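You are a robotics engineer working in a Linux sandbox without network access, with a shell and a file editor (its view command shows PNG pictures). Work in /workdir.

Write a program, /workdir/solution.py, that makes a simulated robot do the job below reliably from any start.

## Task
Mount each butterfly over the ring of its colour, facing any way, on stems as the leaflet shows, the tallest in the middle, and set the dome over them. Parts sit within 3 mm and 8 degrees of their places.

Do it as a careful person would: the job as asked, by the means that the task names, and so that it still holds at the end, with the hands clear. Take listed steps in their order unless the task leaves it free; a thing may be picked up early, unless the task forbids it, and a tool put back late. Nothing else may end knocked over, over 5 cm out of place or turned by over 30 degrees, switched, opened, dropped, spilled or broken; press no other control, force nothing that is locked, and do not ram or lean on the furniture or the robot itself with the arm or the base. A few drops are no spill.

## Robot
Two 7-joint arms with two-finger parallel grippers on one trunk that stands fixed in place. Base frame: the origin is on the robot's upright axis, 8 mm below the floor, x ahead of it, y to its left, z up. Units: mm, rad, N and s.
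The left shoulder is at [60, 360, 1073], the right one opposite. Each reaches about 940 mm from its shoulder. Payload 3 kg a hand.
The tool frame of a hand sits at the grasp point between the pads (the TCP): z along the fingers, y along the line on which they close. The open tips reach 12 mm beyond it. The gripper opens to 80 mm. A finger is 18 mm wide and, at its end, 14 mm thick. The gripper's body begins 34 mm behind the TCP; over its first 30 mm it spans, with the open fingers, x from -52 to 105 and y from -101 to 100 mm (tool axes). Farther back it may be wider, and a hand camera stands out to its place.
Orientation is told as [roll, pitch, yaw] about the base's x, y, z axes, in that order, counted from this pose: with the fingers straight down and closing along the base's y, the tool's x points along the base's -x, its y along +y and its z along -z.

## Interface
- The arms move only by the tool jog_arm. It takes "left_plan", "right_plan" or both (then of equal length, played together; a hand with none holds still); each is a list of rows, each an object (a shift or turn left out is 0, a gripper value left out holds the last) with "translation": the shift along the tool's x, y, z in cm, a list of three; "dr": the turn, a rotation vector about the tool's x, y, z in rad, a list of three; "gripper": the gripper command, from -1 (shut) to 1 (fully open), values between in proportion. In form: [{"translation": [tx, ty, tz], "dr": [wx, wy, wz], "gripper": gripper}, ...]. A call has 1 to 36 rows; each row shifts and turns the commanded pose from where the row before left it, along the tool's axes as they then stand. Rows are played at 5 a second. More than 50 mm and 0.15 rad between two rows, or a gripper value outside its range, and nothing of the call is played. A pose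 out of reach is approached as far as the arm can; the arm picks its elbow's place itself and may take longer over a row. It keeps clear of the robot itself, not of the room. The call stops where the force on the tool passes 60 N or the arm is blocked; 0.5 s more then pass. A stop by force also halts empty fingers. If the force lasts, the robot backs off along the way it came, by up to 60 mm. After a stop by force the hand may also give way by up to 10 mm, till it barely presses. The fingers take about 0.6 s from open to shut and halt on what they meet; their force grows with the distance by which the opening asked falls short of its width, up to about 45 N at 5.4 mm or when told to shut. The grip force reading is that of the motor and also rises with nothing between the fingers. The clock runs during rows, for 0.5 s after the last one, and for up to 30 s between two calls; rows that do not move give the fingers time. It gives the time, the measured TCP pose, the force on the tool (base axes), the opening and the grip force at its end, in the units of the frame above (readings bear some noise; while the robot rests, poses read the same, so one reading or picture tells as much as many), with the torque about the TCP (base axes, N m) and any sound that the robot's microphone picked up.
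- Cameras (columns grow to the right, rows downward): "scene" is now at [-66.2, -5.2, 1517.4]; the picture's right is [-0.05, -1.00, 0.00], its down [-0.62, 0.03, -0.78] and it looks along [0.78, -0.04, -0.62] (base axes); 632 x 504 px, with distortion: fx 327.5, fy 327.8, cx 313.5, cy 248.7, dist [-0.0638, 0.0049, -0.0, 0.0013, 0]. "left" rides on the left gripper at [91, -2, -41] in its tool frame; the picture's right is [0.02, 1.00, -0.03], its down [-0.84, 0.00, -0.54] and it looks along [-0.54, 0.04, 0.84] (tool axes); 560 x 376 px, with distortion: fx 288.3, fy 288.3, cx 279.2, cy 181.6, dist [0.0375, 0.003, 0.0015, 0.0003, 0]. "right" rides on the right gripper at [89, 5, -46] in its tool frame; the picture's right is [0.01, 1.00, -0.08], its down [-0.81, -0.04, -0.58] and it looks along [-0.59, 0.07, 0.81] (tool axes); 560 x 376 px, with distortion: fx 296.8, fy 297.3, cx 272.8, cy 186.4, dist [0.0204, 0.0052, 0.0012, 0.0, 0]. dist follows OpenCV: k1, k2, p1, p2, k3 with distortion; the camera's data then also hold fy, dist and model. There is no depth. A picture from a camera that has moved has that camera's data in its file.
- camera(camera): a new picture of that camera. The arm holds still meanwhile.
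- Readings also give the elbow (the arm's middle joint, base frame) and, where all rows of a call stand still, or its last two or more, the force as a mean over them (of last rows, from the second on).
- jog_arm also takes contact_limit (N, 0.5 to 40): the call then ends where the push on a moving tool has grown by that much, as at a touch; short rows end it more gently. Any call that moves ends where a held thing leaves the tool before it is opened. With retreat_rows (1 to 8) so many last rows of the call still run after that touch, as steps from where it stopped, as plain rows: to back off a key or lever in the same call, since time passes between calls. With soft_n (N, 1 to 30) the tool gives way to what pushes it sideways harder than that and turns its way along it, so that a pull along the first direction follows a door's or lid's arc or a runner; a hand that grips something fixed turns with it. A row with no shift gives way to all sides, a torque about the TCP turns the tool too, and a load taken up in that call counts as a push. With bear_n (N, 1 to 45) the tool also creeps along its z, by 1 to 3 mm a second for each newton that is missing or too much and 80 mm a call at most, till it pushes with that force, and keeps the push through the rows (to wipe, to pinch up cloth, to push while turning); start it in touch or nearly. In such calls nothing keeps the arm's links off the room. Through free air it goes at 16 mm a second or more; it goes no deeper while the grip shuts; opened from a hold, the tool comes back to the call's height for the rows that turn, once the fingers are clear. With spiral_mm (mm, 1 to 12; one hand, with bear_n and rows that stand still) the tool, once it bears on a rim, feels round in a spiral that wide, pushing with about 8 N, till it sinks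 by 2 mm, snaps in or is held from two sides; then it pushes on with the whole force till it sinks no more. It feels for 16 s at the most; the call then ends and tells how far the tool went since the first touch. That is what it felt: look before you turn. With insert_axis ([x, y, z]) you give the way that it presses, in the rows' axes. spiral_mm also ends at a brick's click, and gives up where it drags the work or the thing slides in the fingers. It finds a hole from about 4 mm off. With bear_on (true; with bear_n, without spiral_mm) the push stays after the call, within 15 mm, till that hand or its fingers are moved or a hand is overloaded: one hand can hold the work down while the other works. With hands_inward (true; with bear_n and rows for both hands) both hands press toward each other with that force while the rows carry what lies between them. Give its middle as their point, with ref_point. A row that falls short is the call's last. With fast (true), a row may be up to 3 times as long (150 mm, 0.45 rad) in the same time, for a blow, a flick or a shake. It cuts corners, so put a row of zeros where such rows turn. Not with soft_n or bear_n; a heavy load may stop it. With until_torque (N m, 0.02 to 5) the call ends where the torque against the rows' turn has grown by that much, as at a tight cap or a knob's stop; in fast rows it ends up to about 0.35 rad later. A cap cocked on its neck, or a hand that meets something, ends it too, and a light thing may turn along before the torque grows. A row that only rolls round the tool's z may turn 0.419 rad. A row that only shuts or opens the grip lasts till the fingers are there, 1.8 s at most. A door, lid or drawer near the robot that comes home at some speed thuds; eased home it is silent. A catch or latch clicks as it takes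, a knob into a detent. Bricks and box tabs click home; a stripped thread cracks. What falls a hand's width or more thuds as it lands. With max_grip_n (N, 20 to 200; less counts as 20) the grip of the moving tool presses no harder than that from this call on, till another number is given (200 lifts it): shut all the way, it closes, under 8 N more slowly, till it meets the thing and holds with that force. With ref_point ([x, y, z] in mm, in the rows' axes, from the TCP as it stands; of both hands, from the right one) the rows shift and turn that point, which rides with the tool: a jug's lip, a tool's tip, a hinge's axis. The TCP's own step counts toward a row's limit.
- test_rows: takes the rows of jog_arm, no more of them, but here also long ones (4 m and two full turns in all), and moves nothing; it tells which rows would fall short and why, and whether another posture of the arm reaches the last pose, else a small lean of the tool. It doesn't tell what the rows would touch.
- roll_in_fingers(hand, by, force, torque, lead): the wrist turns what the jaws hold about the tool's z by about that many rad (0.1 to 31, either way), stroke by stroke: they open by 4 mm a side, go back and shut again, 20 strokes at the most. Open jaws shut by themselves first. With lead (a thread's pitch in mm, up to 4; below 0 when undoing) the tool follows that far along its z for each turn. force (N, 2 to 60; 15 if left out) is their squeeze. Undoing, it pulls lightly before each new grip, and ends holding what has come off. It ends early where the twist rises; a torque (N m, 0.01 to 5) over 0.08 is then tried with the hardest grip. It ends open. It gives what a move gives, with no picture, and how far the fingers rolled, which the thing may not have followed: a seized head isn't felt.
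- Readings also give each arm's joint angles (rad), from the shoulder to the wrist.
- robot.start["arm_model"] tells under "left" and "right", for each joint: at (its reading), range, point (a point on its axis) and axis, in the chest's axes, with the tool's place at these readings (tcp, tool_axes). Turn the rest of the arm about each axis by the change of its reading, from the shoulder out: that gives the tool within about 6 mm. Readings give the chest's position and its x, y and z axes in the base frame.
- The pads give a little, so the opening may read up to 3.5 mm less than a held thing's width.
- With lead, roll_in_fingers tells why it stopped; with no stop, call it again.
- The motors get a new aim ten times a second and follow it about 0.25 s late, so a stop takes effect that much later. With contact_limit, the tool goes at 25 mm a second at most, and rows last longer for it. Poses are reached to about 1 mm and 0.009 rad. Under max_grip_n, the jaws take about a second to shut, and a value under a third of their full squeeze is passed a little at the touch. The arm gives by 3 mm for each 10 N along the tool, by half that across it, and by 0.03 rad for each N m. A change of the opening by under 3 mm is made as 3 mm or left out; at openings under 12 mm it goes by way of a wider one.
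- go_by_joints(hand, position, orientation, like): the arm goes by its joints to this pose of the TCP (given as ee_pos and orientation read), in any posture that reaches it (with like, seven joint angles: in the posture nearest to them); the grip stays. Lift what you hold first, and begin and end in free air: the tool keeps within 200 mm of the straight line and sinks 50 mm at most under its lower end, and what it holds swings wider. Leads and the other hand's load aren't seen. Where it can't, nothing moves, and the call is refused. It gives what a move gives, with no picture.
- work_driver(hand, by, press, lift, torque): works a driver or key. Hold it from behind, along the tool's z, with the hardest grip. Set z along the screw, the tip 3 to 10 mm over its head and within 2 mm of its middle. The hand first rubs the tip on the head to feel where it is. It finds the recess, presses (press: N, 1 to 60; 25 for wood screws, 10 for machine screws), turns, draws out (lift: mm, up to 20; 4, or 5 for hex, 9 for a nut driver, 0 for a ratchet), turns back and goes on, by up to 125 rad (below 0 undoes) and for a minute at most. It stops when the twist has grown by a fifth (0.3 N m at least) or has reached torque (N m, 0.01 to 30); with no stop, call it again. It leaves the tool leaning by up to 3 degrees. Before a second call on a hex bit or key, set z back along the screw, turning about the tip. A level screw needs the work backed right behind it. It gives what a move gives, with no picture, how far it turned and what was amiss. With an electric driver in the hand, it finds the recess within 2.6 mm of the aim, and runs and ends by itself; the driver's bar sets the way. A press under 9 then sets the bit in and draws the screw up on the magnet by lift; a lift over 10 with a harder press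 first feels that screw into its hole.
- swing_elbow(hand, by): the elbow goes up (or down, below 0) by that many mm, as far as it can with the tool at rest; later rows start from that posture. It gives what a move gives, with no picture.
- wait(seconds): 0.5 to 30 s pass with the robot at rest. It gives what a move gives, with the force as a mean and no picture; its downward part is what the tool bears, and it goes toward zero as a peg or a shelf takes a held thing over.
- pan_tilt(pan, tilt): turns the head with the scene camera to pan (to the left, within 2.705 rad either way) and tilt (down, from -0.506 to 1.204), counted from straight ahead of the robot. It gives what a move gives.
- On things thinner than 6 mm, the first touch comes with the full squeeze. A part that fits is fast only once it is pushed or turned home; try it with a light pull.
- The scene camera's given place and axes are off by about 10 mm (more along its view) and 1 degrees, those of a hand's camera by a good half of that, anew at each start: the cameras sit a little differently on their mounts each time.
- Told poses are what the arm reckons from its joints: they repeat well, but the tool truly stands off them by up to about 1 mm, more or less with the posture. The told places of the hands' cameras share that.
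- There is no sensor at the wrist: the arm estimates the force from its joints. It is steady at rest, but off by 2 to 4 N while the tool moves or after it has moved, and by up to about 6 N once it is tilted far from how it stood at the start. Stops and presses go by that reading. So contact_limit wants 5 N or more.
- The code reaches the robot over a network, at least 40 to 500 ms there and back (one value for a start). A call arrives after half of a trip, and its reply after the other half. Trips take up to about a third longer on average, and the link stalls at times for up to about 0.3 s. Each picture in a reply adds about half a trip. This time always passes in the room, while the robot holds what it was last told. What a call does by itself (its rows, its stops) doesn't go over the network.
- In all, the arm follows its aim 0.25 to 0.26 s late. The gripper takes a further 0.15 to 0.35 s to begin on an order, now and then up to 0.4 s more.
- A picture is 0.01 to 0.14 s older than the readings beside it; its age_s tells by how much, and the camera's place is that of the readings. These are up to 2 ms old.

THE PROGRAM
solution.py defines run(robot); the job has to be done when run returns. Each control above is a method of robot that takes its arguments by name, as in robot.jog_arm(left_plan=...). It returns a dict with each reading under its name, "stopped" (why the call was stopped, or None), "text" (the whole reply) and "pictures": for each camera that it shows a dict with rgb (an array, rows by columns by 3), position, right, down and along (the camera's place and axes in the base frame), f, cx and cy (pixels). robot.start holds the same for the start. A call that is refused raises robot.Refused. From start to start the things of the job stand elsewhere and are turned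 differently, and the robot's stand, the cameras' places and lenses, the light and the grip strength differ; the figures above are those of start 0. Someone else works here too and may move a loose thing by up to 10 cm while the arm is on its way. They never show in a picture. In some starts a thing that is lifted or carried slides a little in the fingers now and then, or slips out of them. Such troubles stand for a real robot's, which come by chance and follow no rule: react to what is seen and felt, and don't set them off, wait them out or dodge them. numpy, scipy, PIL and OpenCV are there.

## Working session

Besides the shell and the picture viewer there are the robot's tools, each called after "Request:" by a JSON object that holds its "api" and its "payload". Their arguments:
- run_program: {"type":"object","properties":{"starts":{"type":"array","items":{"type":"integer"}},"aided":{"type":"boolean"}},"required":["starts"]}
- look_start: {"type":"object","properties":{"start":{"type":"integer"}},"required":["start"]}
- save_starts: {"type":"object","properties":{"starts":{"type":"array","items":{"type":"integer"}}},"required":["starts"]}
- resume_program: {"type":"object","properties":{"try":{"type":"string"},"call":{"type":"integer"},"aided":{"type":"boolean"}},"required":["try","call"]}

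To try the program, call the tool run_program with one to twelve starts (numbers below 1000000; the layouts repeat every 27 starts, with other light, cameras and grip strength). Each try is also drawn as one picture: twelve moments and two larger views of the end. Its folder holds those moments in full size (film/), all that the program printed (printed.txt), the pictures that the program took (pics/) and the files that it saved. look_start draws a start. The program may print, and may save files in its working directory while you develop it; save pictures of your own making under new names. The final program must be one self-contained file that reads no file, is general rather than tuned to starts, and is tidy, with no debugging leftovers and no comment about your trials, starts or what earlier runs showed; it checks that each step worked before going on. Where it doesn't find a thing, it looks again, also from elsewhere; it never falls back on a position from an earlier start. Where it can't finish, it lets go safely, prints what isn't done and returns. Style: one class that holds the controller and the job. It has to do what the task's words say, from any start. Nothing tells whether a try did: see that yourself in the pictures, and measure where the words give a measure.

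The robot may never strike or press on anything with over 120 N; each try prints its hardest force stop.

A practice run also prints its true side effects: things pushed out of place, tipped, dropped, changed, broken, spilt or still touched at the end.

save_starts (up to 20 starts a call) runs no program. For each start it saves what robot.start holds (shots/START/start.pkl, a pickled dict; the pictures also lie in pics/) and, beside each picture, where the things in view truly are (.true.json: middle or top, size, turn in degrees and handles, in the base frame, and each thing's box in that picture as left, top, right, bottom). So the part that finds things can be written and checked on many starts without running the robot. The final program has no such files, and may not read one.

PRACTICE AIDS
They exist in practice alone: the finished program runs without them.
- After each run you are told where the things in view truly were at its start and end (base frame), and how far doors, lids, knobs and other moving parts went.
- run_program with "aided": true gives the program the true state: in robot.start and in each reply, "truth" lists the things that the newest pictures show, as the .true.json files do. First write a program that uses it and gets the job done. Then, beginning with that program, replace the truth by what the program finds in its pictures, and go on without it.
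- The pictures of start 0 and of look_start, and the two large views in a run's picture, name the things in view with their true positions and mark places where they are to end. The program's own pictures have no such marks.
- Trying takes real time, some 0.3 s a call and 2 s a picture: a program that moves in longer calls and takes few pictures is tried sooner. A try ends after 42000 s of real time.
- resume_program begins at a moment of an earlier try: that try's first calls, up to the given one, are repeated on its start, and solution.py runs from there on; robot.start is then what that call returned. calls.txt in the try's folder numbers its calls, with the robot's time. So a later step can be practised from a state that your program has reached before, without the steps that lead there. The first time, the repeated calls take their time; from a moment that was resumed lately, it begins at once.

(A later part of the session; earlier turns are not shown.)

```bash
cd /workdir; cat src/a_head.py src/b_more.py
```

```text
"""Assemble the butterfly display: stems into the plinth, butterflies onto them, the dome on top.

Lengths are in mm and angles in rad. Poses are 4 x 4 matrices in the base frame. The kit's
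measures are nominal; its true scale and every place are measured in the pictures.
"""
import colorsys
from collections import namedtuple
from contextlib import suppress
from itertools import product
from types import SimpleNamespace

import cv2
import numpy as np
from numpy.linalg import inv, norm
from scipy.ndimage import maximum_filter
from scipy.optimize import linear_sum_assignment
from scipy.spatial.distance import cdist
from scipy.spatial.transform import Rotation

UP = np.array([0.0, 0.0, 1.0])
HALF_TURN = np.diag([-1.0, -1.0, 1.0, 1.0])
HANDS = ("left", "right")

# The leaflet's plan, and the hue (degrees) of each colour but white.
STEM_OF_RING = {"blue": "tall", "green": "medium", "red": "medium", "purple": "medium",
                "white": "short", "yellow": "short", "orange": "short"}
HUES = {"red": 5, "orange": 32, "yellow": 54, "green": 125, "blue": 222, "purple": 295}

# The kit. The plinth's origin is the middle of its felt, with x away from the label; a stem's
# is the shoulder that it sits on; a butterfly's is its foot, with y along its body; the dome's
# is the middle of its rim. Turned shapes are lists of (radius, bottom, top).
PLINTH_RADIUS, FELT_RADIUS, RING_RADIUS, DOME_STEP = 94, 76.3, 12.3, 7
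RINGS = np.array([(0, 0, 0)] + [(49.8 * np.cos(a), 49.8 * np.sin(a), 0)
                                for a in np.radians(np.arange(30, 360, 60))])
# Level tops in the plinth's frame, lowest first: (x from, to, y from, to, z).
DESK, TRAY = (-145, 400, -900, 900, -33.3), (-110, 110, -419, 326, -21.7)
RACK, PEG_HEIGHT = (66, 91, -405, -124, -7.8), 8
STEM_LENGTHS = {"short": 16, "medium": 39, "tall": 62}
STEM_RADIUS, TENON, PIN = 5.75, 12, 9.5
TURNED = {kind: [(3.9, -TENON, 0), (STEM_RADIUS, 0, length), (2.5, length, length + PIN - 1)]
          for kind, length in STEM_LENGTHS.items()}
TURNED["dome"] = TURNED["knob"] = [(11.75, 116, 117), (11.75, 126, 139), (8.5, 143, 144)]
WINGS = [[(3.4, 1.7), (13.8, 0.7), (17.9, 5.2), (20.3, 11.5), (19.3, 14.8), (14.6, 14.5),
          (8.2, 10.7), (3.5, 6.2)],
         [(2.9, -7), (5.6, -12.7), (10.2, -14.8), (14.5, -11.8), (15.7, -6.7), (13.1, -2.6),
          (2.9, -1.7)]]
WING_ROOT, WING_SLOPE, SOCKET = 14.9, 0.32, [(5.6, 0, 10.5)]
DOME_RADIUS, KNOB = 84, 132
LEAFLET_LEAN, LEAFLET_ASPECT = 0.47, 0.72
CLUTTER_FREE, CLUTTER_HEIGHT = (-400, 150, -490, 430), 35

# How to hold a part: its width, then the plays of each open finger and the heights, best first.
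GRIPS = {"short": (11.5, (6, 3), (9, 14)), "medium": (11.5, (6, 3), (25, 35)),
         "tall": (11.5, (6, 3), (48, 58)), "butterfly": (32, (5,), (9, 15)),
         "dome": (23.5, (12,), (131,)), "wings": (46, (5,), (0,)), "flank": (32, (3,), (0,)),
         "tenon": (7.8, (3,), (0, -5)), "pin": (5, (3.5,), (0, 4)),
         "short ends": (37.5, (4,), (0, 5, -5)), "medium ends": (60.5, (4,), (0, 5, -5))}
# Other holds for where the usual one has no room: the grip, and its place and turn on the part.
HOLDS = {"butterfly": [("flank", (5, 0, 15)), ("flank", (-5, 0, 15)), ("flank", (0, 0, 21)),
                       ("wings", (2.5, 1.3, 18), 2.07 * UP), ("wings", (-2.5, 1.3, 18), 1.07 * UP),
                       ("wings", (0, 9, 20), 1.57 * UP)],
         "short": [("short ends", 6.7 * UP, (1.57, 0, 0)), ("tenon", -11 * UP), ("pin", 26 * UP)],
         "medium": [("medium ends", 18 * UP, (1.57, 0, 0)), ("tenon", -11 * UP), ("pin", 49 * UP)],
         "tall": [("tenon", -11 * UP), ("pin", 72 * UP)]}
SPANS = {"tenon": (-1, 11), "pin": (-10, -1),
         **{kind: (0, length) for kind, length in STEM_LENGTHS.items()}}
# An awkward butterfly is set down at one of these turns, from which it tips to an easier one.
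RIGHTINGS = [(0, 0, 0), (-0.25, 0, 0), (-0.8, 0, 0), (0, 1.7, 0), (0, -1.7, 0)]
AIM_HEIGHTS = {**dict.fromkeys(GRIPS, 62), "dome": 116}
# Gaps that the hand keeps from things: by choice, where it is tight, and as a last resort.
ROOMY, TIGHT, BRUSHING = 2.5, 0.5, -3
RELAY_COST, PIN_COST, MOST_TROUBLES, MOST_MOVES = 4, 2.5, 20, 80

# The robot. Boxes are (x from, to, |y| from, to, z from, to) in the tool's frame; the fingers'
# count from the pads' faces and the camera's from its lens.
DOWNWARD = np.diag([-1.0, 1.0, -1.0, 1.0])
UPPER_ARM, FOREARM, FOREARM_KINK, REACH = 326.6, 392.8, 0.21, 711
WRIST_OFFSET, HAND_LENGTH = 88, 207
FINGER_BOXES = np.array([(-9, 9, 0, 14, -14, 12), (-10.5, 10.5, 0, 26, -34, -14)])
HAND_BOXES = np.array([(-21, 21, -102, 102, -80, -34), (-32, 32, -102, 102, -103, -80),
                       (-52, -21, -17, 17, -82, -44), (21, 80, -15, 15, -100, -64),
                       (-50, 50, -90, 90, -260, -103)])
CAMERA_BOX = np.array([(-18, 24, -28, 28, -42, 1)])
PAD_POINT, APPROACH = 7, (0, 12, 28, 60, 120)
PARKED = {"left": (300, 600, 1180), "right": (300, -600, 1180)}
READY = {"left": (620, 330, 1150), "right": (620, -330, 1150)}
ELBOW_UP = (0, 0.1, 0, 1.8, 0, 1.2, 0)

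# Each hand's survey views: the place along the tray, and the heading, dip and distance to it.
STATIONS = {"left": [(0, 0.9, 1.3, 270), (270, 0.3, 0.9, 350), (200, -1.0, 1.0, 350),
                     (0, -1.5, 1.25, 290), (-150, -0.6, 0.7, 340)],
            "right": [(-60, 0.7, 0.75, 330), (-230, 1.5, 1.3, 290), (-230, 0.0, 0.7, 340),
                      (-410, 0.2, 0.95, 310), (-370, -1.0, 1.1, 300)]}

# How to look for a part, standing or fallen: heights over the ground, spots to try, leeway.
SEARCHES = {("butterfly", False): ([25], 12, (4.5, 4.5, 0)),
            ("butterfly", True): ([12], 8, (7.5, 7.5, 0)),
            ("dome", False): ([122, 128, 134], 4, (6, 6, 0)),
            **{(kind, False): ([17, 23], 20, (4.5, 4.5, 0)) for kind in STEM_LENGTHS},
            **{(kind, True): ([6], 10, (length / 2 + 3, 3, 0))
               for kind, length in STEM_LENGTHS.items()}}
# The turns at which a fallen part rests. A butterfly's: on a side, leaning, on its head or back.
FALLS = {"butterfly": [(0.21, 0.99, 0), (0.21, -0.99, 0), (0, 0.4, 0), (0, -0.4, 0), (0.7, 0, 0),
                       (-0.72, 0.36, 0), (-0.72, -0.36, 0), (-1.57, 0, 0), (3.1, 0, 0)],
         **dict.fromkeys(STEM_LENGTHS, [(0, np.pi / 2 + lean, 0) for lean in (0, 0.35, -0.35)])}

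# Kinds of edge: the picture's layer, and weights for samples inside, on and outside the edge,
# scaled so that a plain edge answers with 1 or more.
BRASS_EDGE, PAINT_EDGE, FELT_EDGE, BRASS_LINE = range(4)
EDGE_LAYER = np.array([0, 1, 2, 0])
EDGE_TAPS = np.array([(12, 0, -12), (3, 0, -3), (8, 0, -8), (-15, 30, -15)])
EDGE_GAPS = np.array([1, 1, 1, 2])


def frame(position=(0, 0, 0), turn=(0, 0, 0)):
    """The pose with this position and rotation vector."""
    pose = np.eye(4)
    pose[:3, :3] = Rotation.from_rotvec(turn).as_matrix()
    pose[:3, 3] = position
    return pose


def transform(pose, points):
    return np.asarray(points, float) @ pose[:3, :3].T + pose[:3, 3]


def unit(vectors):
    return vectors / np.maximum(norm(vectors, axis=-1, keepdims=True), 1e-9)


def dot(first, second):
    return (first * second).sum(-1, keepdims=True)


def yaw_of(pose):
    return np.arctan2(pose[1, 0], pose[0, 0])


def angle_between(first, second):
    return np.arccos(np.clip((first[:3, :3] * second[:3, :3]).sum() / 2 - 0.5, -1, 1))


def raised(pose, height):
    return frame(height * UP) @ pose


def turned(pose):
    """A pose turned on its spot about the upright, in steps of 10 degrees."""
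    return np.array([frame(pose[:3, 3], yaw * UP) @ frame(-pose[:3, 3]) @ pose
                     for yaw in np.radians(np.arange(0, 360, 10))])


def alike(kind, pose):
    """The poses of a part that are all one to the fingers."""
    standing_round = kind == "dome" or (kind in STEM_LENGTHS and pose[2, 2] > 0.99)
    return pose @ turned(np.eye(4)) if standing_round else np.array([pose, pose @ HALF_TURN])


def lattice(xs, ys, zs):
    """All points with these coordinates, as an array indexed by x, y and z."""
    return np.stack(np.meshgrid(xs, ys, zs, indexing="ij"), -1).astype(float)


def around(reach, step):
    return step * np.arange(-round(reach / step), round(reach / step) + 1)


def camera_pose(picture):
    axes = np.column_stack([picture["right"], picture["down"], picture["along"]])
    return frame(picture["position"], Rotation.from_matrix(axes).as_rotvec())


def project(view, points):
    """The pixels at which a view shows these points."""
    local = (points - view.pose[:3, 3]) @ view.pose[:3, :3]
    depth = np.maximum(local[..., 2], 1.0)
    x, y = local[..., 0] / depth, local[..., 1] / depth
    k1, k2, p1, p2, k3 = view.dist
    r2 = np.minimum(x * x + y * y, 2.5)
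    gain = 1 + r2 * (k1 + r2 * (k2 + r2 * k3)) + np.clip(2 * (p1 * y + p2 * x), -0.1, 0.1)
    return np.stack([x * gain + p2 * r2, y * gain + p1 * r2], -1) * view.focal + view.centre


def sample(image, pixels):
    """The image's values at these pixels; NaN outside of it."""
    flat = pixels.reshape(len(pixels), -1, 2).astype(np.float32)
    values = cv2.remap(image, flat, None, cv2.INTER_LINEAR, borderValue=(np.nan,) * 4)
    return values.reshape(pixels.shape[:-1] + image.shape[2:])


def edge_answer(view, pixels, normals, kinds, gap):
    """How strongly edges of the given kinds and normals show at the pixels (tries x edges x 2)."""
    answer = 0
    for side, weight in zip((-gap, 0, gap), EDGE_TAPS[kinds].T):
        if weight.any():
            layers = sample(view.layers, pixels + side * EDGE_GAPS[kinds, None] * normals)
            answer = answer + weight * layers[:, np.arange(len(kinds)), EDGE_LAYER[kinds]]
    return answer


def bar_cue(view, layers, points, axis, radius):
    """How plainly a view shows a brass bar with this axis and radius at each point."""
    pixels = project(view, points)
    across = project(view, points + unit(np.cross(points - view.pose[:3, 3], axis))) - pixels
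    steps = [sample(layers[..., 0], pixels + side * (radius - 2.75) * across)
             - sample(layers[..., 0], pixels + side * (radius + 2.75) * across) for side in (1, -1)]
    return np.clip(12 * np.minimum(*steps), 0, 1)


def wing_cue(view, layers, points, fallen):
    """How plainly a view shows a butterfly's dark veins or, if it is fallen, any edge at all."""
    shape, size = (cv2.MORPH_GRADIENT, 5) if fallen else (cv2.MORPH_BLACKHAT, 9)
    lines = cv2.morphologyEx(np.nan_to_num(view.layers[..., 1]), shape, np.ones((size, size)))
    return sample(np.clip(2 * lines - 0.2, 0, 1) + 0 * layers[..., 0], project(view, points))


def pooled(views, cues, points):
    """The mean of the views' cues at the points; near views count most."""
    weights = [np.isfinite(cue) * np.minimum(400 / norm(points - view.pose[:3, 3], axis=-1), 1) ** 4
               for view, cue in zip(views, cues)]
    return np.nansum(np.multiply(weights, cues), axis=0) / (0.5 + np.sum(weights, axis=0))


def edges(points, along, outward, kind):
    """Rows of an outline: a point, the edge's direction, the way out of the shape, the kind."""
    return np.column_stack([*np.broadcast_arrays(points, along, outward),
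                            np.full(len(points), kind)])


def compass(count, first=0.0):
    angles = first + np.arange(count) * 2 * np.pi / count
    return np.column_stack([np.cos(angles), np.sin(angles), np.zeros(count)])


def circle_edges(middle, radius, count, kind):
    outward = compass(count)
    return edges(middle + radius * outward, np.cross(UP, outward), outward, kind)


def turned_edges(sections, eye):
    """The silhouette of a turned brass shape, as seen from the eye."""
    rows = []
    for radius, bottom, top in sections:
        heights = np.linspace(bottom + 1, top - 1, int((top - bottom) / 2))[:, None]
        half = np.arccos(radius / max(np.hypot(*eye[:2]), radius))
        for angle in np.arctan2(eye[1], eye[0]) + np.array([-half, half]):
            outward = compass(1, angle)
            rows.append(edges(radius * outward + heights * UP, UP, outward, BRASS_EDGE))
        rows += [circle_edges(z * UP, radius, int(4 * radius), BRASS_EDGE) for z in (bottom, top)]
    rows = np.vstack(rows)
    beside = rows[:, :3] + 0.3 * rows[:, 6:9]
    slant = (beside - eye)[:, :2] / ((beside - eye)[:, 2:] + 1e-9)
    nearest = beside[:, 2] - (beside[:, :2] * slant).sum(1) / (slant ** 2).sum(1)
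    free = np.ones(len(rows), bool)
    for radius, bottom, top in sections:
        rise = np.clip(nearest, bottom, top) - beside[:, 2]
        free &= norm(beside[:, :2] + slant * rise[:, None], axis=1) > radius
    return rows[free]


def wing_edges():
    """The borders of a butterfly's four coloured fields."""
    rows = []
    for wing, side in product(WINGS, (1, -1)):
        corners = np.array([(side * x, y, WING_ROOT + WING_SLOPE * x) for x, y in wing])
        for start, end in zip(corners, corners[1:]):
            count = round(norm(end - start) / 2)
            points = start + (np.arange(count)[:, None] + 0.5) / count * (end - start)
            along = unit(end - start)
            outward = side * np.cross(along, (-side * WING_SLOPE, 0, 1))
            rows.append(edges(points, along, outward, PAINT_EDGE))
    return np.vstack(rows)


PAINTED = {"butterfly": wing_edges(),
           "plinth": np.vstack([circle_edges(ring + 0.7 * UP, RING_RADIUS, 28, PAINT_EDGE)
                                for ring in RINGS]
                               + [circle_edges(0, FELT_RADIUS, 90, FELT_EDGE)])}
PAINTED["dome"] = PAINTED["rim"] = circle_edges(1.5 * UP, DOME_RADIUS, 120, BRASS_LINE)


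def fallen_edges(eye):
    """The edges of a fallen butterfly's fields and socket that its wings leave in view."""
    rows = np.vstack([PAINTED["butterfly"], turned_edges(SOCKET, eye)])
    for side in (1, -1):
        points, normal = rows[:, :3], np.array([-side * WING_SLOPE, 0, 1])
        rays = unit(eye - points)
        reach = (WING_ROOT - points @ normal) / (rays @ normal + 1e-9)
        x, y, _ = (points + reach[:, None] * rays).T
        edge_on = (abs(reach) < 0.1) & (abs(rays @ normal) < 0.3)
        rows = rows[~edge_on & ((reach < 0.1) | (abs(side * x - 9) > 10) | (abs(y) > 15))]
    return rows


def plinth_colours(rgb):
    """Layers in which green felt, dark wood and bright rings differ under any light."""
    red, green, blue = np.moveaxis(rgb, -1, 0)
    total = red + green + blue + 60
    return np.stack([np.clip(4 * (2 * green - red - blue) / total, -0.6, 1),
                     np.clip(4 * (green - red) / total, -0.6, 0.3),
                     0.8 * np.log(rgb.max(-1) + 30)], -1)


def match_plinth(view, xs, ys, zs):
    """The score and pose of the best match of a drawn plinth over a grid of places."""
    step = xs[1] - xs[0]
    patch = lattice(around(90, step), around(90, step), [0])[:, :, 0]
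    radius, half = norm(patch, axis=-1), len(patch) // 2
    disc = (radius < 90).astype(np.float32)
    drawings = {}
    for yaw in np.radians(np.arange(-30, 30, 5)):
        ring = norm(patch[:, :, None] - transform(frame(turn=yaw * UP), RINGS), axis=-1).min(-1)
        rgb = np.full(patch.shape, (75, 40, 30), np.float32)
        rgb[radius < FELT_RADIUS] = (100, 135, 70)
        rgb[ring < RING_RADIUS] = (205, 190, 180)
        rgb[ring < 5] = (40, 30, 20)
        layers = plinth_colours(cv2.GaussianBlur(rgb, (0, 0), 0.7))
        layers = (layers - layers[disc > 0].mean(0)) * disc[..., None]
        drawings[yaw] = layers / norm(layers)
    best = (0, None)
    for z in zs:
        grid = lattice(xs, ys, [z])[:, :, 0]
        seen = plinth_colours(np.nan_to_num(sample(view.rgb, project(view, grid)), nan=90))
        variance = (cv2.filter2D((seen ** 2).sum(-1), -1, disc)
                    - (cv2.filter2D(seen, -1, disc) ** 2).sum(-1) / disc.sum())
        spread = np.sqrt(np.maximum(variance, 0) + 0.05 * disc.sum())[half:-half, half:-half]
        for yaw, drawing in drawings.items():
            _, score, _, (column, row) = cv2.minMaxLoc(
                cv2.matchTemplate(seen, drawing, cv2.TM_CCORR) / spread)
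            if score > best[0]:
                best = (score, frame(grid[row + half, column + half], yaw * UP))
    return best


def motion_rows(line, pivot):
    """How far each edge moves outward (px) with shifts along and turns about a pivot's axes."""
    slopes = line.slopes @ pivot[:3, :3]
    return np.column_stack([slopes, np.cross(transform(inv(pivot), line.points), slopes)])


def robust_step(rows, lines, state, freedom):
    """A least-squares step onto the measured edges that heeds no strays, and the agreeing share."""
    offsets = np.concatenate([line.offsets for line in lines])
    plain = np.concatenate([line.weights for line in lines])
    rows, pull = rows * freedom, state / np.maximum(freedom, 1e-9)
    misses = offsets
    for width in (3, 1.5, 1, 0.7, 0.7):
        weighted = rows.T * (4 * plain / (1 + (misses / width) ** 2) ** 2)
        step = np.linalg.solve(weighted @ rows + np.eye(len(pull)), weighted @ offsets - pull)
        misses = offsets - rows @ step
    return step * freedom, plain[abs(misses) < 1].sum() / (len(plain) + 5)


def stem_balls(kind):
    return np.array([(0, 0, z, radius) for radius, bottom, top in TURNED[kind]
                     for z in np.linspace(bottom + 2, top - 1, int((top - bottom) / 4) + 1)])


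def butterfly_balls():
    wings = [(side * x, y, WING_ROOT + WING_SLOPE * x - 1, 4) for side in (1, -1) for x, y in
             ((7, 3), (8, 9), (13, 12), (19, 13), (18, 7), (13, 3), (7, -4), (13, -5), (13, -11),
              (8, -12))]
    body = [(0, y, 17, 3.5) for y in around(13, 6.5)]
    return np.array(wings + body + [(0, 0, 5, 6.5), (0, 0, 10, 6.5)])


def dome_balls():
    hoops = [(81, z) for z in range(4, 80, 15)] + [(76, 90), (66, 101), (52, 108), (30, 113)]
    return np.array([(*(radius * way + z * UP), 5) for radius, z in hoops for way in compass(32)]
                    + [(0, 0, 132, 14)])


def leaflet_balls(right, left):
    """Spheres just behind the face of the leaflet that stands between two points."""
    across, width = left - right, norm(left - right)
    foot = frame((left + right) / 2, np.arctan2(-across[0], across[1]) * UP)
    face = lattice([11], np.linspace(-1, 1, 32) * (width / 2 - 11),
                   np.arange(5, LEAFLET_ASPECT * width, 12))
    points = transform(foot @ frame(turn=(0, LEAFLET_LEAN, 0)), face.reshape(-1, 3))
    return np.column_stack([points, np.full(len(points), 14)])


BALLS = {"butterfly": butterfly_balls(), "dome": dome_balls(),
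         **{kind: stem_balls(kind) for kind in STEM_LENGTHS}}

# A part to be mounted at a place in the plinth's frame, once the jobs that it needs are done.
Job = namedtuple("Job", "name kind colour place needs")


class DisplayBuilder:
    """Finds the kit, plans each grasp, and builds the display step by step."""

    def __init__(self, robot):
        self.robot = robot
        self.reading = robot.start
        self.mounts = {camera: np.zeros(6) for camera in (*HANDS, "scene")}
        self.scale = 1.0
        self.parts = []
        self.forgotten = []
        self.failed = []
        self.eased = []
        self.stalls = []
        self.plinth = None
        self.leaflet = np.zeros((0, 4))
        self.pegs = np.zeros((0, 3))
        self.steps = []
        self.troubles = 0
        self.costs = {}
        self.margin = ROOMY
        self.held = None
        self.working = None
        self.shoulders, self.lenses = {}, {}
        for hand in HANDS:
            self.shoulders[hand] = np.add(robot.start["chest position"], np.dot(
                robot.start["arm_model"][hand]["point"][0], robot.start["chest axes"]))
            self.lenses[hand] = inv(self.tool(hand)) @ camera_pose(robot.start["pictures"][hand])
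```

```bash
cd /workdir; cat src/e_plan.py src/g_job.py
```

```text
    # ---- Planning -----------------------------------------------------------------------------

    def posture(self, hand, tools):
        """For tool poses, with the elbow up: the reach to spare, and the wrist's bend and roll."""
        x, z = tools[..., :3, 0], tools[..., :3, 2]
        flange = tools[..., :3, 3] - HAND_LENGTH * z - self.shoulders[hand]
        forearm = unit(flange)
        for _ in range(4):
            outward = unit(forearm - z * dot(forearm, z))
            wrist = flange - WRIST_OFFSET * outward
            span, line = norm(wrist, axis=-1, keepdims=True), unit(wrist)
            cosine = (span ** 2 + FOREARM ** 2 - UPPER_ARM ** 2) / (2 * span * FOREARM)
            dip = FOREARM_KINK + np.arccos(np.clip(cosine, -1, 1))
            forearm = line * np.cos(dip) + unit(line * line[..., 2:] - UP) * np.sin(dip)
        bend = np.arccos(dot(forearm, z)) * (dot(outward, line) > 0)
        roll = np.arctan2(dot(np.cross(outward, x), z), -dot(outward, x))
        roll = (roll * (1 if hand == "right" else -1) + 2.36) % (2 * np.pi) - 2.36
        return REACH - span[..., 0], bend[..., 0], roll[..., 0]

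    def effort(self, hand, tools):
        """How awkward tool poses are for an arm; infinite where it can't take them."""
        spare, bend, roll = self.posture(hand, tools)
        lean = np.arccos(np.clip(-tools[..., 2, 2], -1, 1))
        effort = (np.maximum(1 - spare / 25, 0) ** 2 + 8 * np.maximum(0.55 - bend, 0) ** 2
                  + 0.15 * roll ** 2 + 1.25 * lean ** 2 + 0.25 * lean)
        possible = (spare > 0) & (bend > 0.3) & (-1.8 < roll) & (roll < 3.4) & (lean < 1.2)
        return np.where(possible, effort, np.inf)

    def obstacles(self, *but):
        """Spheres that fill the leaflet, the pegs and all known parts but these."""
        pegs = [(*self.on_kit(peg + z * UP), radius) for peg in self.pegs
                for z, radius in ((-4, 7), (7, 3))]
        return np.vstack([self.leaflet, *pegs, *(self.balls(part) for part in self.parts
                                                 if not any(part is other for other in but))])

    def clearance(self, hand, tool, opening, obstacles):
        """The least gap between the hand and the obstacles or, but for its fingers, the ground."""
        lens = np.repeat(self.lenses[hand][:3, 3] * (1, 0, 1), 2)
        boxes = np.vstack([FINGER_BOXES + np.repeat((0, opening / 2, 0), 2), HAND_BOXES,
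                           CAMERA_BOX + lens])
        middles, halves = (boxes[:, 1::2] + boxes[:, ::2]) / 2, (boxes[:, 1::2] - boxes[:, ::2]) / 2
        near = obstacles[norm(obstacles[:, :3] - transform(tool, -110 * UP), axis=1) < 220]
        local = transform(inv(tool), near[:, :3])
        local[:, 1] = abs(local[:, 1])
        gaps = norm(np.maximum(abs(local[:, None] - middles) - halves, 0), axis=-1) - near[:, 3:]
        skin = lattice((-1, 1), around(1, 0.25), (-1, 1)).reshape(-1, 1, 3)
        skin = middles[1:] + halves[1:] * skin
        skin = transform(tool, np.vstack([skin, skin * (1, -1, 1)]))
        floor = self.ground(skin, 4)
        if self.margin == ROOMY:
            floor[:, 1:] += CLUTTER_HEIGHT * ~self.over(CLUTTER_FREE, skin[:, 1:])
        heights = (skin[..., 2] - floor)[self.over(DESK, skin, 30)]
        return min(gaps.min(initial=99), heights.min(initial=99))

    def hidden_share(self, hand, tool, obstacles):
        """The share of what lies between the fingers that others overlap as seen from above it."""
        eye = (raised(tool, 35) @ self.lenses[hand])[:3, 3]
        others = obstacles[len(self.leaflet):]
        points = tool[:3, 3] - np.arange(0, 30, 5)[:, None] * UP
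        depth = unit(points - eye) @ (others[:, :3] - eye).T
        miss = ((others[:, :3] - eye) ** 2).sum(1) - depth ** 2
        return (miss < (others[:, 3] + 4) ** 2).any(1).mean()

    def has_failed(self, tool):
        """Whether a grasp much like this one has been tried in vain."""
        return any(norm((tool - other)[:3, 3]) < 4 and angle_between(tool, other) < 0.2
                   for other in self.failed)

    def bites(self, hold, pose):
        """Whether the pads cover enough of a stem's length, at a pose in the tool's frame."""
        if hold not in SPANS:
            return True
        x, _, z = transform(pose, self.scale * (np.arange(*SPANS[hold])[:, None] + 0.5) * UP).T
        return ((abs(x) < 9) & (z < 12) & (abs(x) + z < 18)).sum() >= 4

    def approach_cost(self, hand, tool, opening, obstacles, picking):
        """The cost of coming straight down to a tool pose; infinite if that can't be done.

        Also gives the pose, which for picking is lifted till the finger tips clear the ground.
        """
        tips = transform(tool, lattice((-9, 9), np.outer((1, -1), (opening / 2, opening / 2 + 14)),
                                       [12]))
        lift = max((self.ground(tips, 1) + 1 - tips[..., 2]).max(), 0)
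        tool, gap = raised(tool, lift * picking), np.inf
        if lift > (6 if picking else 2.5) or picking and self.has_failed(tool):
            return np.inf, tool
        for height in APPROACH:
            gap = min(gap, self.clearance(hand, raised(tool, height), opening, obstacles))
            if gap < self.margin:
                return np.inf, tool
        cost = self.effort(hand, np.array([tool, raised(tool, 45)])).max()
        cost += 0.2 * lift + 4 * max(1 - gap / 12, 0) ** 2
        return cost + (self.hidden_share(hand, tool, obstacles) if picking else 0), tool

    def best_tool(self, hand, tools, opening, obstacles, bound, picking):
        """The cost, index and pose of the cheapest tool pose under a bound, or None."""
        efforts, best = self.effort(hand, tools), None
        for index in np.argsort(efforts):
            if efforts[index] >= bound:
                break
            tool = tools[index]
            key = (hand, tool.tobytes(), opening, obstacles.sum(), picking)
            if key not in self.costs:
                self.costs[key] = self.approach_cost(hand, tool, opening, obstacles, picking)
            cost, tool = self.costs[key]
            if cost < bound:
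                bound, best = cost, SimpleNamespace(cost=cost, index=index, tool=tool)
        return best

    def plan(self, kind, starts, goals, obstacles, bound):
        """The cheapest move under a bound that takes a part from any start to any goal, or None."""
        width, plays, heights = GRIPS[kind]
        if kind in STEM_LENGTHS and starts[0, 2, 2] < 0.9:
            heights += (*range(heights[0] - 5, 0, -7), STEM_LENGTHS[kind] + 2, -1,
                        STEM_LENGTHS[kind] + 5)
        tilts = np.array([frame(turn=(0, tilt, 0)) for tilt in np.radians(around(150, 5))])
        options, best = [], None
        for hand, height in product(HANDS, heights):
            grips = frame(self.scale * height * UP) @ tilts @ DOWNWARD @ frame(-PAD_POINT * UP)
            picks, places = (self.effort(hand, poses @ grips[:, None]).min(1)
                             for poses in (starts, goals))
            for play, (grip, pick, place) in product(plays, zip(grips, picks, places)):
                cost = (1.5 * plays.index(play) + 0.7 * heights.index(height) ** 0.7
                        + 0.3 * (hand != self.working))
                options.append((cost + pick + place, cost, place, hand, play, grip))
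        for least, cost, rest, hand, play, grip in sorted(options, key=lambda option: option[0]):
            if least >= bound:
                break
            opening = self.scale * width + 2 * play
            pick = self.best_tool(hand, starts @ grip, opening, obstacles, bound - cost - rest,
                                  picking=True)
            if not pick or not self.bites(kind, inv(pick.tool) @ starts[pick.index]):
                continue
            place = self.best_tool(hand, goals @ inv(starts[pick.index]) @ pick.tool,
                                   self.scale * width + plays[0], obstacles,
                                   bound - cost - pick.cost, picking=False)
            if place:
                bound = cost + pick.cost + place.cost
                best = SimpleNamespace(cost=bound, hand=hand, hold=kind, opening=opening, job=None,
                                       index=pick.index, pick=pick.tool,
                                       motion=place.tool @ inv(pick.tool))
        return best

    def plan_mount(self, kind, starts, goals, obstacles, bound):
        """The cheapest move to a seat; a short stem may go in by its pin, over the taller ones."""
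        move = self.plan(kind, starts, goals, obstacles, bound)
        if kind == "short" and starts[0, 2, 2] > 0.99:
            hold, place = HOLDS[kind][-1]
            other = self.plan(hold, starts @ frame(self.scale * place),
                              goals @ frame(self.scale * place), obstacles,
                              (move.cost if move else bound) - PIN_COST)
            if other:
                other.cost += PIN_COST
                return other
        return move

    def room(self, points, obstacles):
        """How far points on the tray are, seen from above, from obstacles, walls and edges."""
        balls = np.vstack([obstacles, (*self.plinth.pose[:3, 3], PLINTH_RADIUS)])
        return np.min([(cdist(points[:, :2], balls[:, :2]) - balls[:, 3]).min(1),
                       self.inset(TRAY, points) - 8, -self.inset(RACK, points) - 11], axis=0)

    def free_spots(self, reach, obstacles):
        """Places on the tray with this much room round them, nearest the plinth first."""
        spots = self.on_kit(lattice(around(90, 10), np.arange(-380, 300, 10), [TRAY[4]]))
        spots, free = spots.reshape(-1, 3), []
        room = self.room(spots, obstacles)
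        for index in np.argsort(-room):
            if room[index] > reach and all(norm(spots[index] - spot) > 60 for spot in free):
                free.append(spots[index])
        return sorted(free, key=lambda spot: norm(spot - self.plinth.pose[:3, 3]))[:8]

    def rests(self, part, attitude, obstacles):
        """Poses on free spots of the tray in which a part rests at an attitude, turned any way."""
        if part.kind in STEM_LENGTHS and attitude[2, 2] < 0.99:
            attitude = frame(turn=FALLS[part.kind][0])
        pose = self.grounded(part.kind, attitude)
        spots = self.free_spots(28 if part.kind == "butterfly" else 18, obstacles)
        twins = len(alike(part.kind, pose)) if pose[2, 2] > 0.99 else 1
        rests = []
        for spot, yaw in product(spots, np.arange(0, 2 * np.pi / twins, 0.35)):
            rest = SimpleNamespace(kind=part.kind, pose=frame(spot, yaw * UP) @ pose)
            balls = self.balls(rest)
            if (self.room(balls[:, :3], obstacles) > balls[:, 3] + 4).all():
                rests.append(rest.pose)
        return rests

    def plan_relay(self, part, goals, obstacles, bound):
        """The first half of the cheapest way to a goal by a stop on the tray, at the whole cost."""
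        best, starts = None, alike(part.kind, part.pose)
        for attitude in [np.eye(4)] + [part.pose] * int(part.pose[2, 2] < 0.9):
            for rest in self.rests(part, attitude, obstacles):
                rests = alike(part.kind, rest)
                onward = self.plan_mount(part.kind, rests, goals, obstacles, bound - RELAY_COST)
                move = onward and self.plan(part.kind, starts, rests, obstacles,
                                            bound - RELAY_COST - onward.cost)
                if move:
                    move.cost += onward.cost + RELAY_COST
                    best, bound = move, move.cost
        return best

    def plan_aside(self, part, obstacles):
        """A move that takes a part to a free spot and rights it as far as can be, or None."""
        holds = [(part.kind, np.eye(4))] + [(hold, frame(*at)) for hold, *at in HOLDS[part.kind]]
        turns = RIGHTINGS if part.kind == "butterfly" else RIGHTINGS[:1]
        attitudes = [frame(turn=turn) for turn in turns if np.cos(norm(turn)) > part.pose[2, 2]]
        choices = [self.rests(part, attitude, obstacles) for attitude in attitudes + [part.pose]]
        if part.pose[2, 2] < 0.9 and choices[0] and choices[-1]:
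            # What can't be righted at once is best laid so that it can be righted from there.
            lying, upright = (np.vstack([alike(part.kind, rest) for rest in rests])
                              for rests in (choices[-1], choices[0]))
            onward = self.plan(part.kind, lying, upright, obstacles, np.inf)
            choices.insert(-1, [choices[-1][onward.index // 2]] if onward else [])
        for rests, (hold, handle) in product(choices, holds):
            move = rests and self.plan(hold, alike(hold, part.pose @ handle), rests @ handle,
                                       obstacles, np.inf)
            if move:
                move.part = part
                return move
        return None

    # ---- The survey ---------------------------------------------------------------------------

    def nearest_hands(self, point):
        return sorted(HANDS, key=lambda hand: norm(point - self.shoulders[hand]))

    def find_plinth(self):
        """Find the plinth from the head, then from the nearer hand; give that hand's view."""
        for gaze in (None, (0, 0.7), (0.5, 0.7), (-0.5, 0.7)):
            self.work_with(None)
            if gaze:
                self.reading = self.robot.pan_tilt(pan=gaze[0], tilt=gaze[1])
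            score, pose = match_plinth(self.photograph("scene"), np.arange(300, 1200, 3),
                                       np.arange(-800, 800, 3), np.arange(700, 1001, 25))
            if score < 0.42:
                continue
            self.plinth = SimpleNamespace(kind="plinth", pose=pose)
            x, y, z = middle = pose[:3, 3]
            view = self.look(self.nearest_hands(middle)[0], middle, self.heading(), 0.9, 380, 220)
            if not view:
                continue
            score, pose = match_plinth(view, x + around(220, 2), y + around(200, 2),
                                       z + around(90, 15))
            if score > 0.45:
                self.plinth.pose = pose
                if self.fit(self.plinth, [view], (20, 20, 20, 0, 0, 0.2)) > 0.4:
                    return view
        raise RuntimeError("the plinth is not to be seen")

    def measure_plinth(self, views):
        """See where the plinth now is, if the views show enough of it; give how far it moved."""
        plinth = SimpleNamespace(**vars(self.plinth))
        views = sorted(views, key=lambda view: -self.outline(plinth, view).count)[:3]
        if not views or self.outline(plinth, views[0]).count < 60:
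            return 0
        if self.slide(plinth, views, lattice(around(5, 1), around(5, 1), [0])) < 0:
            poses = [self.plinth.pose @ frame(turn=yaw * UP) for yaw in around(0.3, 0.06)]
            self.choose(plinth, views[:1], poses, lattice(around(110, 3), around(110, 3), [0]))
< truncated lines 259-392 >
        if norm((self.tool(hand) - pick)[:3, 3]) > 6:
            self.failed.append(pick)
            raise RuntimeError(f"the fingers can't get down to the {part.kind} part")
        if part.pose[2, 2] < 0.4 and pick[2, 3] < self.ground(self.middle(part)) + 18:
            self.descend(hand, raised(pick, -5), 1, 5)
        self.play(hand, [], opening=0, rest=1, max_grip_n=45 if part.kind == "dome" else 25)
        if abs(self.reading[hand + "_width"] + 1 - self.scale * GRIPS[move.hold][0]) > 3:
            self.play(hand, [], opening=move.opening, rest=1)
            self.failed.append(pick)
            self.forget(part)
            raise RuntimeError(f"the fingers didn't close on the {part.kind} part")
        # The jaws centre and square the part, so only a miss within the pads' plane remains.
        miss = inv(self.tool(hand)) @ pick
        miss = frame(miss[:3, 3] * (1, 0, 1), (0, np.arctan2(miss[0, 2], miss[2, 2]), 0))
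        self.held = SimpleNamespace(hand=hand, part=part, hold=move.hold, origin=part.pose,
                                    pose=miss @ inv(pick) @ part.pose)

    def carried(self):
        return self.tool(self.held.hand) @ self.held.pose

    def measure_held(self, view):
        """See how the part now sits in the fingers."""
        part, tool = self.held.part, self.tool(self.held.hand)
        part.pose = self.carried()
        pads = tool @ frame(PAD_POINT * UP)
        shifts = np.append(0, np.arange(-20, 6, 0.5))[:, None] * UP
        scores = self.likeness([part], [view], shifts)
        if scores.max() > max(scores[0], 0) + 6:
            part.pose = frame(shifts[scores.argmax()]) @ part.pose
        swing = 0.05 if part.kind == "dome" else 0.004
        if self.fit(part, [view], (0.2, 0.7, 0.2, 0.005, swing, 0), pads) > 0.3:
            self.held.pose = inv(tool) @ part.pose

    def bring(self, goal, height):
        """The tool pose that has the held part level with a goal, and so far above it."""
        part = self.carried()
        pose = frame(goal[:3, 3] + height * UP, np.cross(part[:3, 2], goal[:3, 2]))
        return pose @ frame(-part[:3, 3]) @ self.tool(self.held.hand)

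    def lower(self, goal):
        """Ease the held part down toward a goal; give how far above it the part comes to rest."""
        hand = self.held.hand
        self.go(hand, self.bring(goal, 22), stride=15)
        way = goal[:3, 3] - self.carried()[:3, 3]
        if norm(way[:2]) > 5:
            raise RuntimeError(f"the {hand} arm doesn't get there")
        beyond = 20 if self.held.part.kind in STEM_LENGTHS else 9
        self.descend(hand, frame(way - beyond * UP) @ self.tool(hand), 2.2, 7)
        return self.carried()[2, 3] - goal[2, 3]

    def release(self):
        """Let the part settle in a loose grip, then open as far as there is room, and lift off."""
        hand, part, tool = self.held.hand, self.held.part, self.tool(self.held.hand)
        width, plays, _ = GRIPS[self.held.hold]
        part.pose, self.held = self.carried(), None
        obstacles = self.obstacles(part)
        for opening in self.scale * width + np.array([24, 18, 12, 9, plays[0]]):
            if all(self.clearance(hand, raised(tool, height), opening, obstacles) > 4
                   for height in (0, 15, 30, 45)):
                break
        for stage in sorted({self.scale * width + plays[0], opening}):
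            self.play(hand, [], opening=stage, rest=2)
        self.go(hand, raised(self.tool(hand), 45), stride=15, rest=1)

    def carry(self, goal, height):
        self.travel(self.held.hand, raised(goal @ inv(self.held.pose), height))

    def set_down(self, goal):
        """Put the held part down on the tray; an early touch is tried once more."""
        hand, part = self.held.hand, self.held.part
        self.carry(goal, 50)
        if self.lower(goal) > 2:
            self.descend(hand, raised(self.tool(hand), -25), 2.2, 7)
        self.release()
        part.pose = frame((part.pose - goal)[:3, 3] * (1, 1, 0)) @ goal

    def take_aim(self, job):
        """From above a job's place, measure the held part and the plinth."""
        hand = self.held.hand
        self.go(hand, self.bring(self.goal(job), AIM_HEIGHTS[job.kind]), stride=15, rest=1)
        for closer in range(1 + (job.kind == "dome")):
            if closer:
                self.descend(hand, self.bring(self.goal(job), 24), 5, 10)
            view = self.photograph(hand)
            self.measure_held(view)
            if self.measure_plinth([view]) > 8:
                raise RuntimeError("the plinth has been moved")

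    def seat(self, job):
        """Put the held part home. If it is blocked, aim anew and feel round for where it sinks."""
        centre, beside = np.zeros((1, 3)), (4, 0, 0)
        for offsets in (centre, np.vstack([centre, beside, centre, 1.8 * compass(6)]),
                        3.5 * compass(10)):
            self.take_aim(job)
            highest = -np.inf
            for offset in offsets:
                height = self.lower(frame(offset) @ self.goal(job))
                if -6 < height < 4 or (self.reading["stopped"] and height < highest - 6):
                    return
                highest = max(highest, height)
                self.go(self.held.hand, raised(self.tool(self.held.hand), 24 - height), stride=15)
        raise RuntimeError(f"the {job.name} doesn't go home")

    def mount(self, goal, job):
        """Carry the held part to its seat, put it home, and see that it sits there."""
        hand, part = self.held.hand, self.held.part
        self.carry(goal, AIM_HEIGHTS[job.kind])
        self.seat(job)
        self.release()
        part.pose = frame(self.on_kit(job.place), yaw_of(part.pose) * UP)
        view = self.photograph(hand)
        self.measure_plinth([view])
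        shifts = [lattice(around(1, 1), around(1, 1), zs) for zs in (around(2, 1), (7, 9, 11))]
        home, high = (self.likeness([part], [view], grid.reshape(-1, 3)).max() for grid in shifts)
        if home < max(high - 5, 0):
            raise RuntimeError(f"the {job.name} isn't plainly seen in its place")

    # ---- The job ------------------------------------------------------------------------------

    def goal(self, job):
        return frame(self.on_kit(job.place))

    @staticmethod
    def suits(part, job):
        return (part.kind, part.colour) == (job.kind, job.colour)

    def fills(self, part, job):
        return (self.suits(part, job) and part.pose[2, 2] > 0.99
                and norm(part.pose[:3, 3] - self.on_kit(job.place)) < 5)

    def open_jobs(self):
        return [job for step in self.steps for job in step
                if not any(self.fills(part, job) for part in self.parts)]

    @staticmethod
    def list_steps(colours):
        """The leaflet's steps, each a list of jobs: far rings first, low butterflies first."""
        stems, butterflies = ({kind: [] for kind in STEM_LENGTHS} for _ in range(2))
        for ring, colour in sorted(zip(RINGS, colours), key=lambda pair: -pair[0][0]):
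            kind = STEM_OF_RING[colour]
            stem = f"{kind} stem of the {colour} ring"
            stems[kind].append(Job(stem, kind, None, ring, []))
            butterflies[kind].append(Job(f"{colour} butterfly", "butterfly", colour,
                                         ring + STEM_LENGTHS[kind] * UP, [stem]))
        dome = Job("dome", "dome", None, -DOME_STEP * UP,
                   [job.name for step in (*stems.values(), *butterflies.values()) for job in step])
        return [stems["medium"] + stems["tall"], stems["short"], *butterflies.values(), [dome]]

    def loose_parts(self, *jobs):
        """The parts that suit any of these jobs and aren't mounted yet."""
        return [part for part in self.parts if any(self.suits(part, job) for job in jobs)
                and not any(self.fills(part, other) for step in self.steps for other in step)]

    def strays(self, radius):
        """The loose stems and butterflies that are within this distance of the plinth's middle."""
        return [part for part in self.loose_parts(*self.open_jobs())
                if part.kind != "dome" and self.radius(part) < radius]

    def next_move(self, jobs, margin):
        """The best move toward one of these jobs, or None. A move to a relay has no job."""
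        best, bound, self.costs, self.margin = None, np.inf, {}, margin
        for relay, job in product((False, True), jobs):
            if bound < (RELAY_COST + 2 if relay else 3):
                break
            goals = turned(self.goal(job))
            seats = [part for part in self.parts if job.kind == "butterfly"
                     and norm(part.pose[:2, 3] - goals[0][:2, 3]) < 5]
            for part in self.loose_parts(job):
                starts, obstacles = alike(part.kind, part.pose), self.obstacles(part, *seats)
                move = (self.plan_relay(part, goals, obstacles, bound) if relay else
                        self.plan_mount(part.kind, starts, goals, obstacles, bound))
                if move:
                    move.part, move.job = part, None if relay else job
                    best, bound = move, move.cost
        return best

    def blockers(self, part):
        """The parts, none with another on it, that keep the hands from a part; loose ones first."""
        small = [other for other in self.parts if other.kind != "dome"]
        for others in (self.strays(np.inf), small):
            wish = self.plan_aside(part, self.obstacles(*others))
            if wish:
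                tools = [raised(wish.pick, height) for height in APPROACH]
                return [other for other in others if other is not part
                        and not any(top.pose[2, 3] > other.pose[2, 3] + 10
                                    and norm((top.pose - other.pose)[:2, 3]) < 5 for top in small)
                        and any(self.clearance(wish.hand, tool, wish.opening, self.balls(other))
                                < self.margin for tool in tools)]
        return []

    def easing_move(self, parts, margin):
        """A move that puts aside one of these awkward parts or a part in its way, or None."""
        self.costs, self.margin = {}, margin
        for part in parts:
            if part.kind == "dome" or sum(part is other for other in self.eased) > 1:
                continue
            move = self.plan_aside(part, self.obstacles(part))
            # A sphere under the desk keeps the free spots away from the part, but not the hand.
            reserved = (*self.middle(part) - 99 * UP, 45)
            for other in [] if move else self.blockers(part):
                move = move or self.plan_aside(other, np.vstack([self.obstacles(other), reserved]))
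            if move:
                self.eased.append(move.part)
                return move
        return None

    def any_move(self, jobs):
        """The most careful move that clears the plinth or else serves these jobs, or None."""
        move = (self.easing_move(self.strays(PLINTH_RADIUS + 12), TIGHT)
                or self.next_move(jobs, ROOMY))
        for margin in (TIGHT, BRUSHING):
            move = (move or self.next_move(jobs, margin)
                    or self.easing_move(self.loose_parts(*jobs), margin))
        return move

    def advance(self):
        """Make one move in the first unfinished step; a step that is stuck waits for the others."""
        names = {job.name for job in self.open_jobs()}
        steps = [[job for job in step if job.name in names and names.isdisjoint(job.needs)]
                 for step in self.steps]
        jobs = min(filter(None, steps), key=lambda jobs: self.stalls.count(jobs[0].name) // 2)
        if jobs[0].kind == "dome":
            self.inspect(self.plinth.pose[:3, 3])
            if len(self.open_jobs()) != 1:
                return
        move = self.any_move(jobs)
        if not move:
            self.stalls.append(jobs[0].name)
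            why = "can't be reached" if self.loose_parts(jobs[0]) else "isn't found"
            for part in self.loose_parts(jobs[0]):
                self.forget(part)
                self.inspect(self.middle(part))
            raise RuntimeError(f"the {jobs[0].name} {why}")
        goal = move.motion @ move.part.pose
        self.take(move.part, move)
        if move.job:
            self.mount(goal, move.job)
        else:
            self.set_down(goal)

    def let_go(self):
        """Stand the held part on a free spot of the tray."""
        hand, part = self.held.hand, self.held.part
        obstacles = self.obstacles(part)
        poses = np.array([pose for rest in self.rests(part, np.eye(4), obstacles)
                          for pose in alike(part.kind, rest)] + [self.held.origin])
        place = self.best_tool(hand, poses @ inv(self.held.pose), self.reading[hand + "_width"] + 8,
                               obstacles, np.inf, picking=False)
        self.set_down(poses[place.index if place else -1])

    def recover(self):
        """After a trouble, free the hand and look again."""
        if self.held:
            self.let_go()
        if self.working:
            self.inspect(self.tool(self.working)[:3, 3])

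    def withdraw(self):
        """Put down what may still be held, and take the hands out of the way."""
        with suppress(RuntimeError, self.robot.Refused):
            if self.held:
                self.let_go()
        with suppress(RuntimeError, self.robot.Refused):
            if self.held:
                drop = self.carried()[2, 3] - self.on_kit((0, 0, DESK[4]))[2]
                self.descend(self.held.hand, raised(self.tool(self.held.hand), -drop), 4, 7)
                self.release()
        with suppress(RuntimeError, self.robot.Refused):
            self.work_with(None)

    def run(self):
        """Build the display, and print what isn't done."""
        for hand in sorted(HANDS, key=lambda hand: -abs(self.tool(hand)[1, 3])):
            self.play(hand, self.between(hand, self.tool(hand), frame(PARKED[hand]) @ DOWNWARD))
        troubled = False
        for _ in range(MOST_MOVES):
            try:
                if not self.steps:
                    self.survey()
                    troubled = bool(self.missing())
                elif troubled:
                    self.recover()
                    troubled = False
                elif self.open_jobs():
                    self.advance()
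                else:
                    break
            except (RuntimeError, self.robot.Refused) as trouble:
                print(f"Trouble: {trouble}")
                troubled, self.troubles = True, self.troubles + 1
            if self.troubles > MOST_TROUBLES:
                break
        self.withdraw()
        left_over = [job.name for job in self.open_jobs()] if self.steps else ["all of it"]
        print(f"Not done: {', '.join(left_over)}" if left_over else "The display is complete.")


def run(robot):
    DisplayBuilder(robot).run()
```

```bash
cd /workdir; sed -n 28,175p src/g_job.py
```

```text
    def measure_plinth(self, views):
        """See where the plinth now is, if the views show enough of it; give how far it moved."""
        plinth = SimpleNamespace(**vars(self.plinth))
        views = sorted(views, key=lambda view: -self.outline(plinth, view).count)[:3]
        if not views or self.outline(plinth, views[0]).count < 60:
            return 0
        if self.slide(plinth, views, lattice(around(5, 1), around(5, 1), [0])) < 0:
            poses = [self.plinth.pose @ frame(turn=yaw * UP) for yaw in around(0.3, 0.06)]
            self.choose(plinth, views[:1], poses, lattice(around(110, 3), around(110, 3), [0]))
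        if self.fit(plinth, views, (3, 3, 1.5, 0, 0, 0.004)) < 0.55:
            raise RuntimeError("the plinth isn't where it was seen")
        for part in self.parts:
            if self.over(TRAY, part.pose[:3, 3]):
                part.pose = plinth.pose @ inv(self.plinth.pose) @ part.pose
        moved, self.plinth = norm((plinth.pose - self.plinth.pose)[:3, 3]), plinth
        return moved

    def tour(self, hand):
        """A hand's views from its stations along the tray."""
        for y, heading, dip, distance in STATIONS[hand]:
            view = self.look(hand, self.on_kit((0, y, 0)), self.heading() + heading, dip, distance)
            if view:
                yield view

    def heading(self):
        """The way across the tray; each trouble varies it, so that no search is a repeat."""
        return yaw_of(self.plinth.pose) + 0.4 * np.sin(2 * self.troubles)

    def missing(self):
        """The kinds of the parts whose places aren't known."""
        kinds = [*STEM_OF_RING.values(), *["butterfly"] * len(RINGS), "dome"]
        for part in self.parts:
            kinds.remove(part.kind)
        return kinds

    def forget(self, part):
        self.parts = [other for other in self.parts if other is not part]
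        self.forgotten.append((part.kind, self.middle(part)))

    def review(self, views, least=28):
        """Forget the parts that the views should show but don't, and find the missing ones."""
        self.measure_plinth(views)
        shifts = lattice(around(3, 1), around(3, 1), [0]).reshape(-1, 3)
        for part in self.parts:
            near = self.views_of(self.middle(part), views, 3)
            if len(near) > 1 and self.likeness([part], near, shifts).max() < -15:
                self.forget(part)
        for family in (["butterfly"], ["dome"], STEM_LENGTHS):
            kinds = [kind for kind in family if kind in self.missing()]
            if kinds and len(views) > 1:
                self.detect(kinds, views, least)
        self.name_butterflies(views)

    def name_butterflies(self, views):
        unnamed = [part for part in self.parts if part.kind == "butterfly" and not part.colour]
        if unnamed:
            names = sorted(set(STEM_OF_RING) - {part.colour for part in self.parts})
            fields = PAINTED["butterfly"][:, :3] - 2 * PAINTED["butterfly"][:, 6:9]
            patches = [transform(part.pose, self.scale * fields) for part in unnamed]
            for part, name in zip(unnamed, self.name_colours(patches, views, names)):
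                part.colour = name

    def name_colours(self, patches, views, names):
        """Share out colour names among patches of points, by their hue and saturation."""
        tints = []
        for patch in patches:
            seen = [sample(view.rgb, project(view, patch))
                    for view in self.views_of(patch.mean(0), views, 3)]
            hue, saturation, _ = colorsys.rgb_to_hsv(*np.nanmedian(np.vstack(seen), axis=0))
            tints.append(saturation * np.exp(2j * np.pi * hue))
        known = [0.7 * np.exp(1j * np.radians(HUES[name])) if name in HUES else 0 for name in names]
        _, chosen = linear_sum_assignment(abs(np.subtract.outer(tints, known)) ** 2)
        return [names[index] for index in chosen]

    def survey(self):
        """Look the kit over with both hands, calibrating on the plinth and the butterflies."""
        views = [self.find_plinth()]
        self.parts = []
        self.calibrate([self.plinth], views)
        self.find_leaflet(views)
        for hand in self.nearest_hands(self.plinth.pose[:3, 3]):
            marks = [self.plinth] + self.parts
            for view in self.tour(hand):
                if self.align(view, marks):
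                    self.calibrate(marks, [old for old in views if old.shift.any()] + [view])
                views.append(view)
            for view in views:
                self.place_camera(view)
            self.detect(["butterfly"], views, attitudes=[False])
        marks = [self.plinth] + self.parts
        aligned = [view for view in views if view.shift.any() or self.align(view, marks)]
        self.calibrate(marks, aligned)
        self.find_leaflet(views)
        self.pegs = self.in_kit([mark.pose[:3, 3] for mark in marks])[1:]
        self.review(views)
        patches = [self.on_kit(ring + 9.5 * compass(16)) for ring in RINGS]
        self.steps = self.list_steps(self.name_colours(patches, views, sorted(STEM_OF_RING)))

    def inspect(self, place):
        """Review what is round a place and, if a part is still missing, the whole tray."""
        target, views = np.append(place[:2], self.ground(place)), []
        for heading, dip in ((0.7, 1.0), (-0.7, 1.0), (0.0, 0.7), (1.5, 1.3)):
            view = self.look(self.nearest_hands(target)[0], target, self.heading() + heading, dip,
                             290)
            views += [view] if view else []
            if len(views) == 2 and not self.missing():
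                break
        self.review(views, least=60)
        if self.missing():
            hands = sorted(HANDS, key=lambda hand: hand != self.working)
            self.review(views + [view for hand in hands for view in self.tour(hand)])

    # ---- Handling parts -----------------------------------------------------------------------

    def close_in(self, part, move):
        """Measure a part from beside and from above its grasp, and give the pose to take it at."""
        hand, grasp = move.hand, inv(part.pose) @ move.pick
        aside = [raised(move.pick, height) @ frame((0, side, 0))
                 for height, side in product((75, 110), (55, -55, 30, -30))]
        aside = [tool for tool in aside
                 if np.isfinite(self.effort(hand, tool)) and self.is_free(hand, tool, 12)]
        self.work_with(hand)
        self.travel(hand, (aside + [raised(move.pick, 75)])[0], opening=move.opening)
        views, shifts = [self.photograph(hand)], lattice(around(5, 1), around(5, 1), [0])
        if self.likeness([part], views, shifts.reshape(-1, 3)).max() > -8:
            hover = raised(move.pick, 35)
            self.go(hand, self.overhead(hand, hover, self.tool(hand)[2, 3]), hover, rest=1)
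            views.append(self.photograph(hand))
            self.slide(part, views, shifts)
            if (self.settle(part, views) > 0.3 and self.likeness([part], views)[0] > 15
                    and self.likeness([part], views[1:])[0] > -8):
                if part.kind == "butterfly":
                    self.allow_lean(part, views)
                return part.pose @ grasp
        self.forget(part)
        raise RuntimeError(f"the {part.kind} part isn't where it was seen")

    def take(self, part, move):
        """Grasp a part, and note how it sits in the fingers."""
        hand, pick = move.hand, self.close_in(part, move)
        if angle_between(pick, move.pick) > 0.4:
            raise RuntimeError(f"the {part.kind} part is turned otherwise than it seemed")
        self.descend(hand, pick, 5, 10)
        if norm((self.tool(hand) - pick)[:3, 3]) > 6:
            self.failed.append(pick)
            raise RuntimeError(f"the fingers can't get down to the {part.kind} part")
        if part.pose[2, 2] < 0.4 and pick[2, 3] < self.ground(self.middle(part)) + 18:
```

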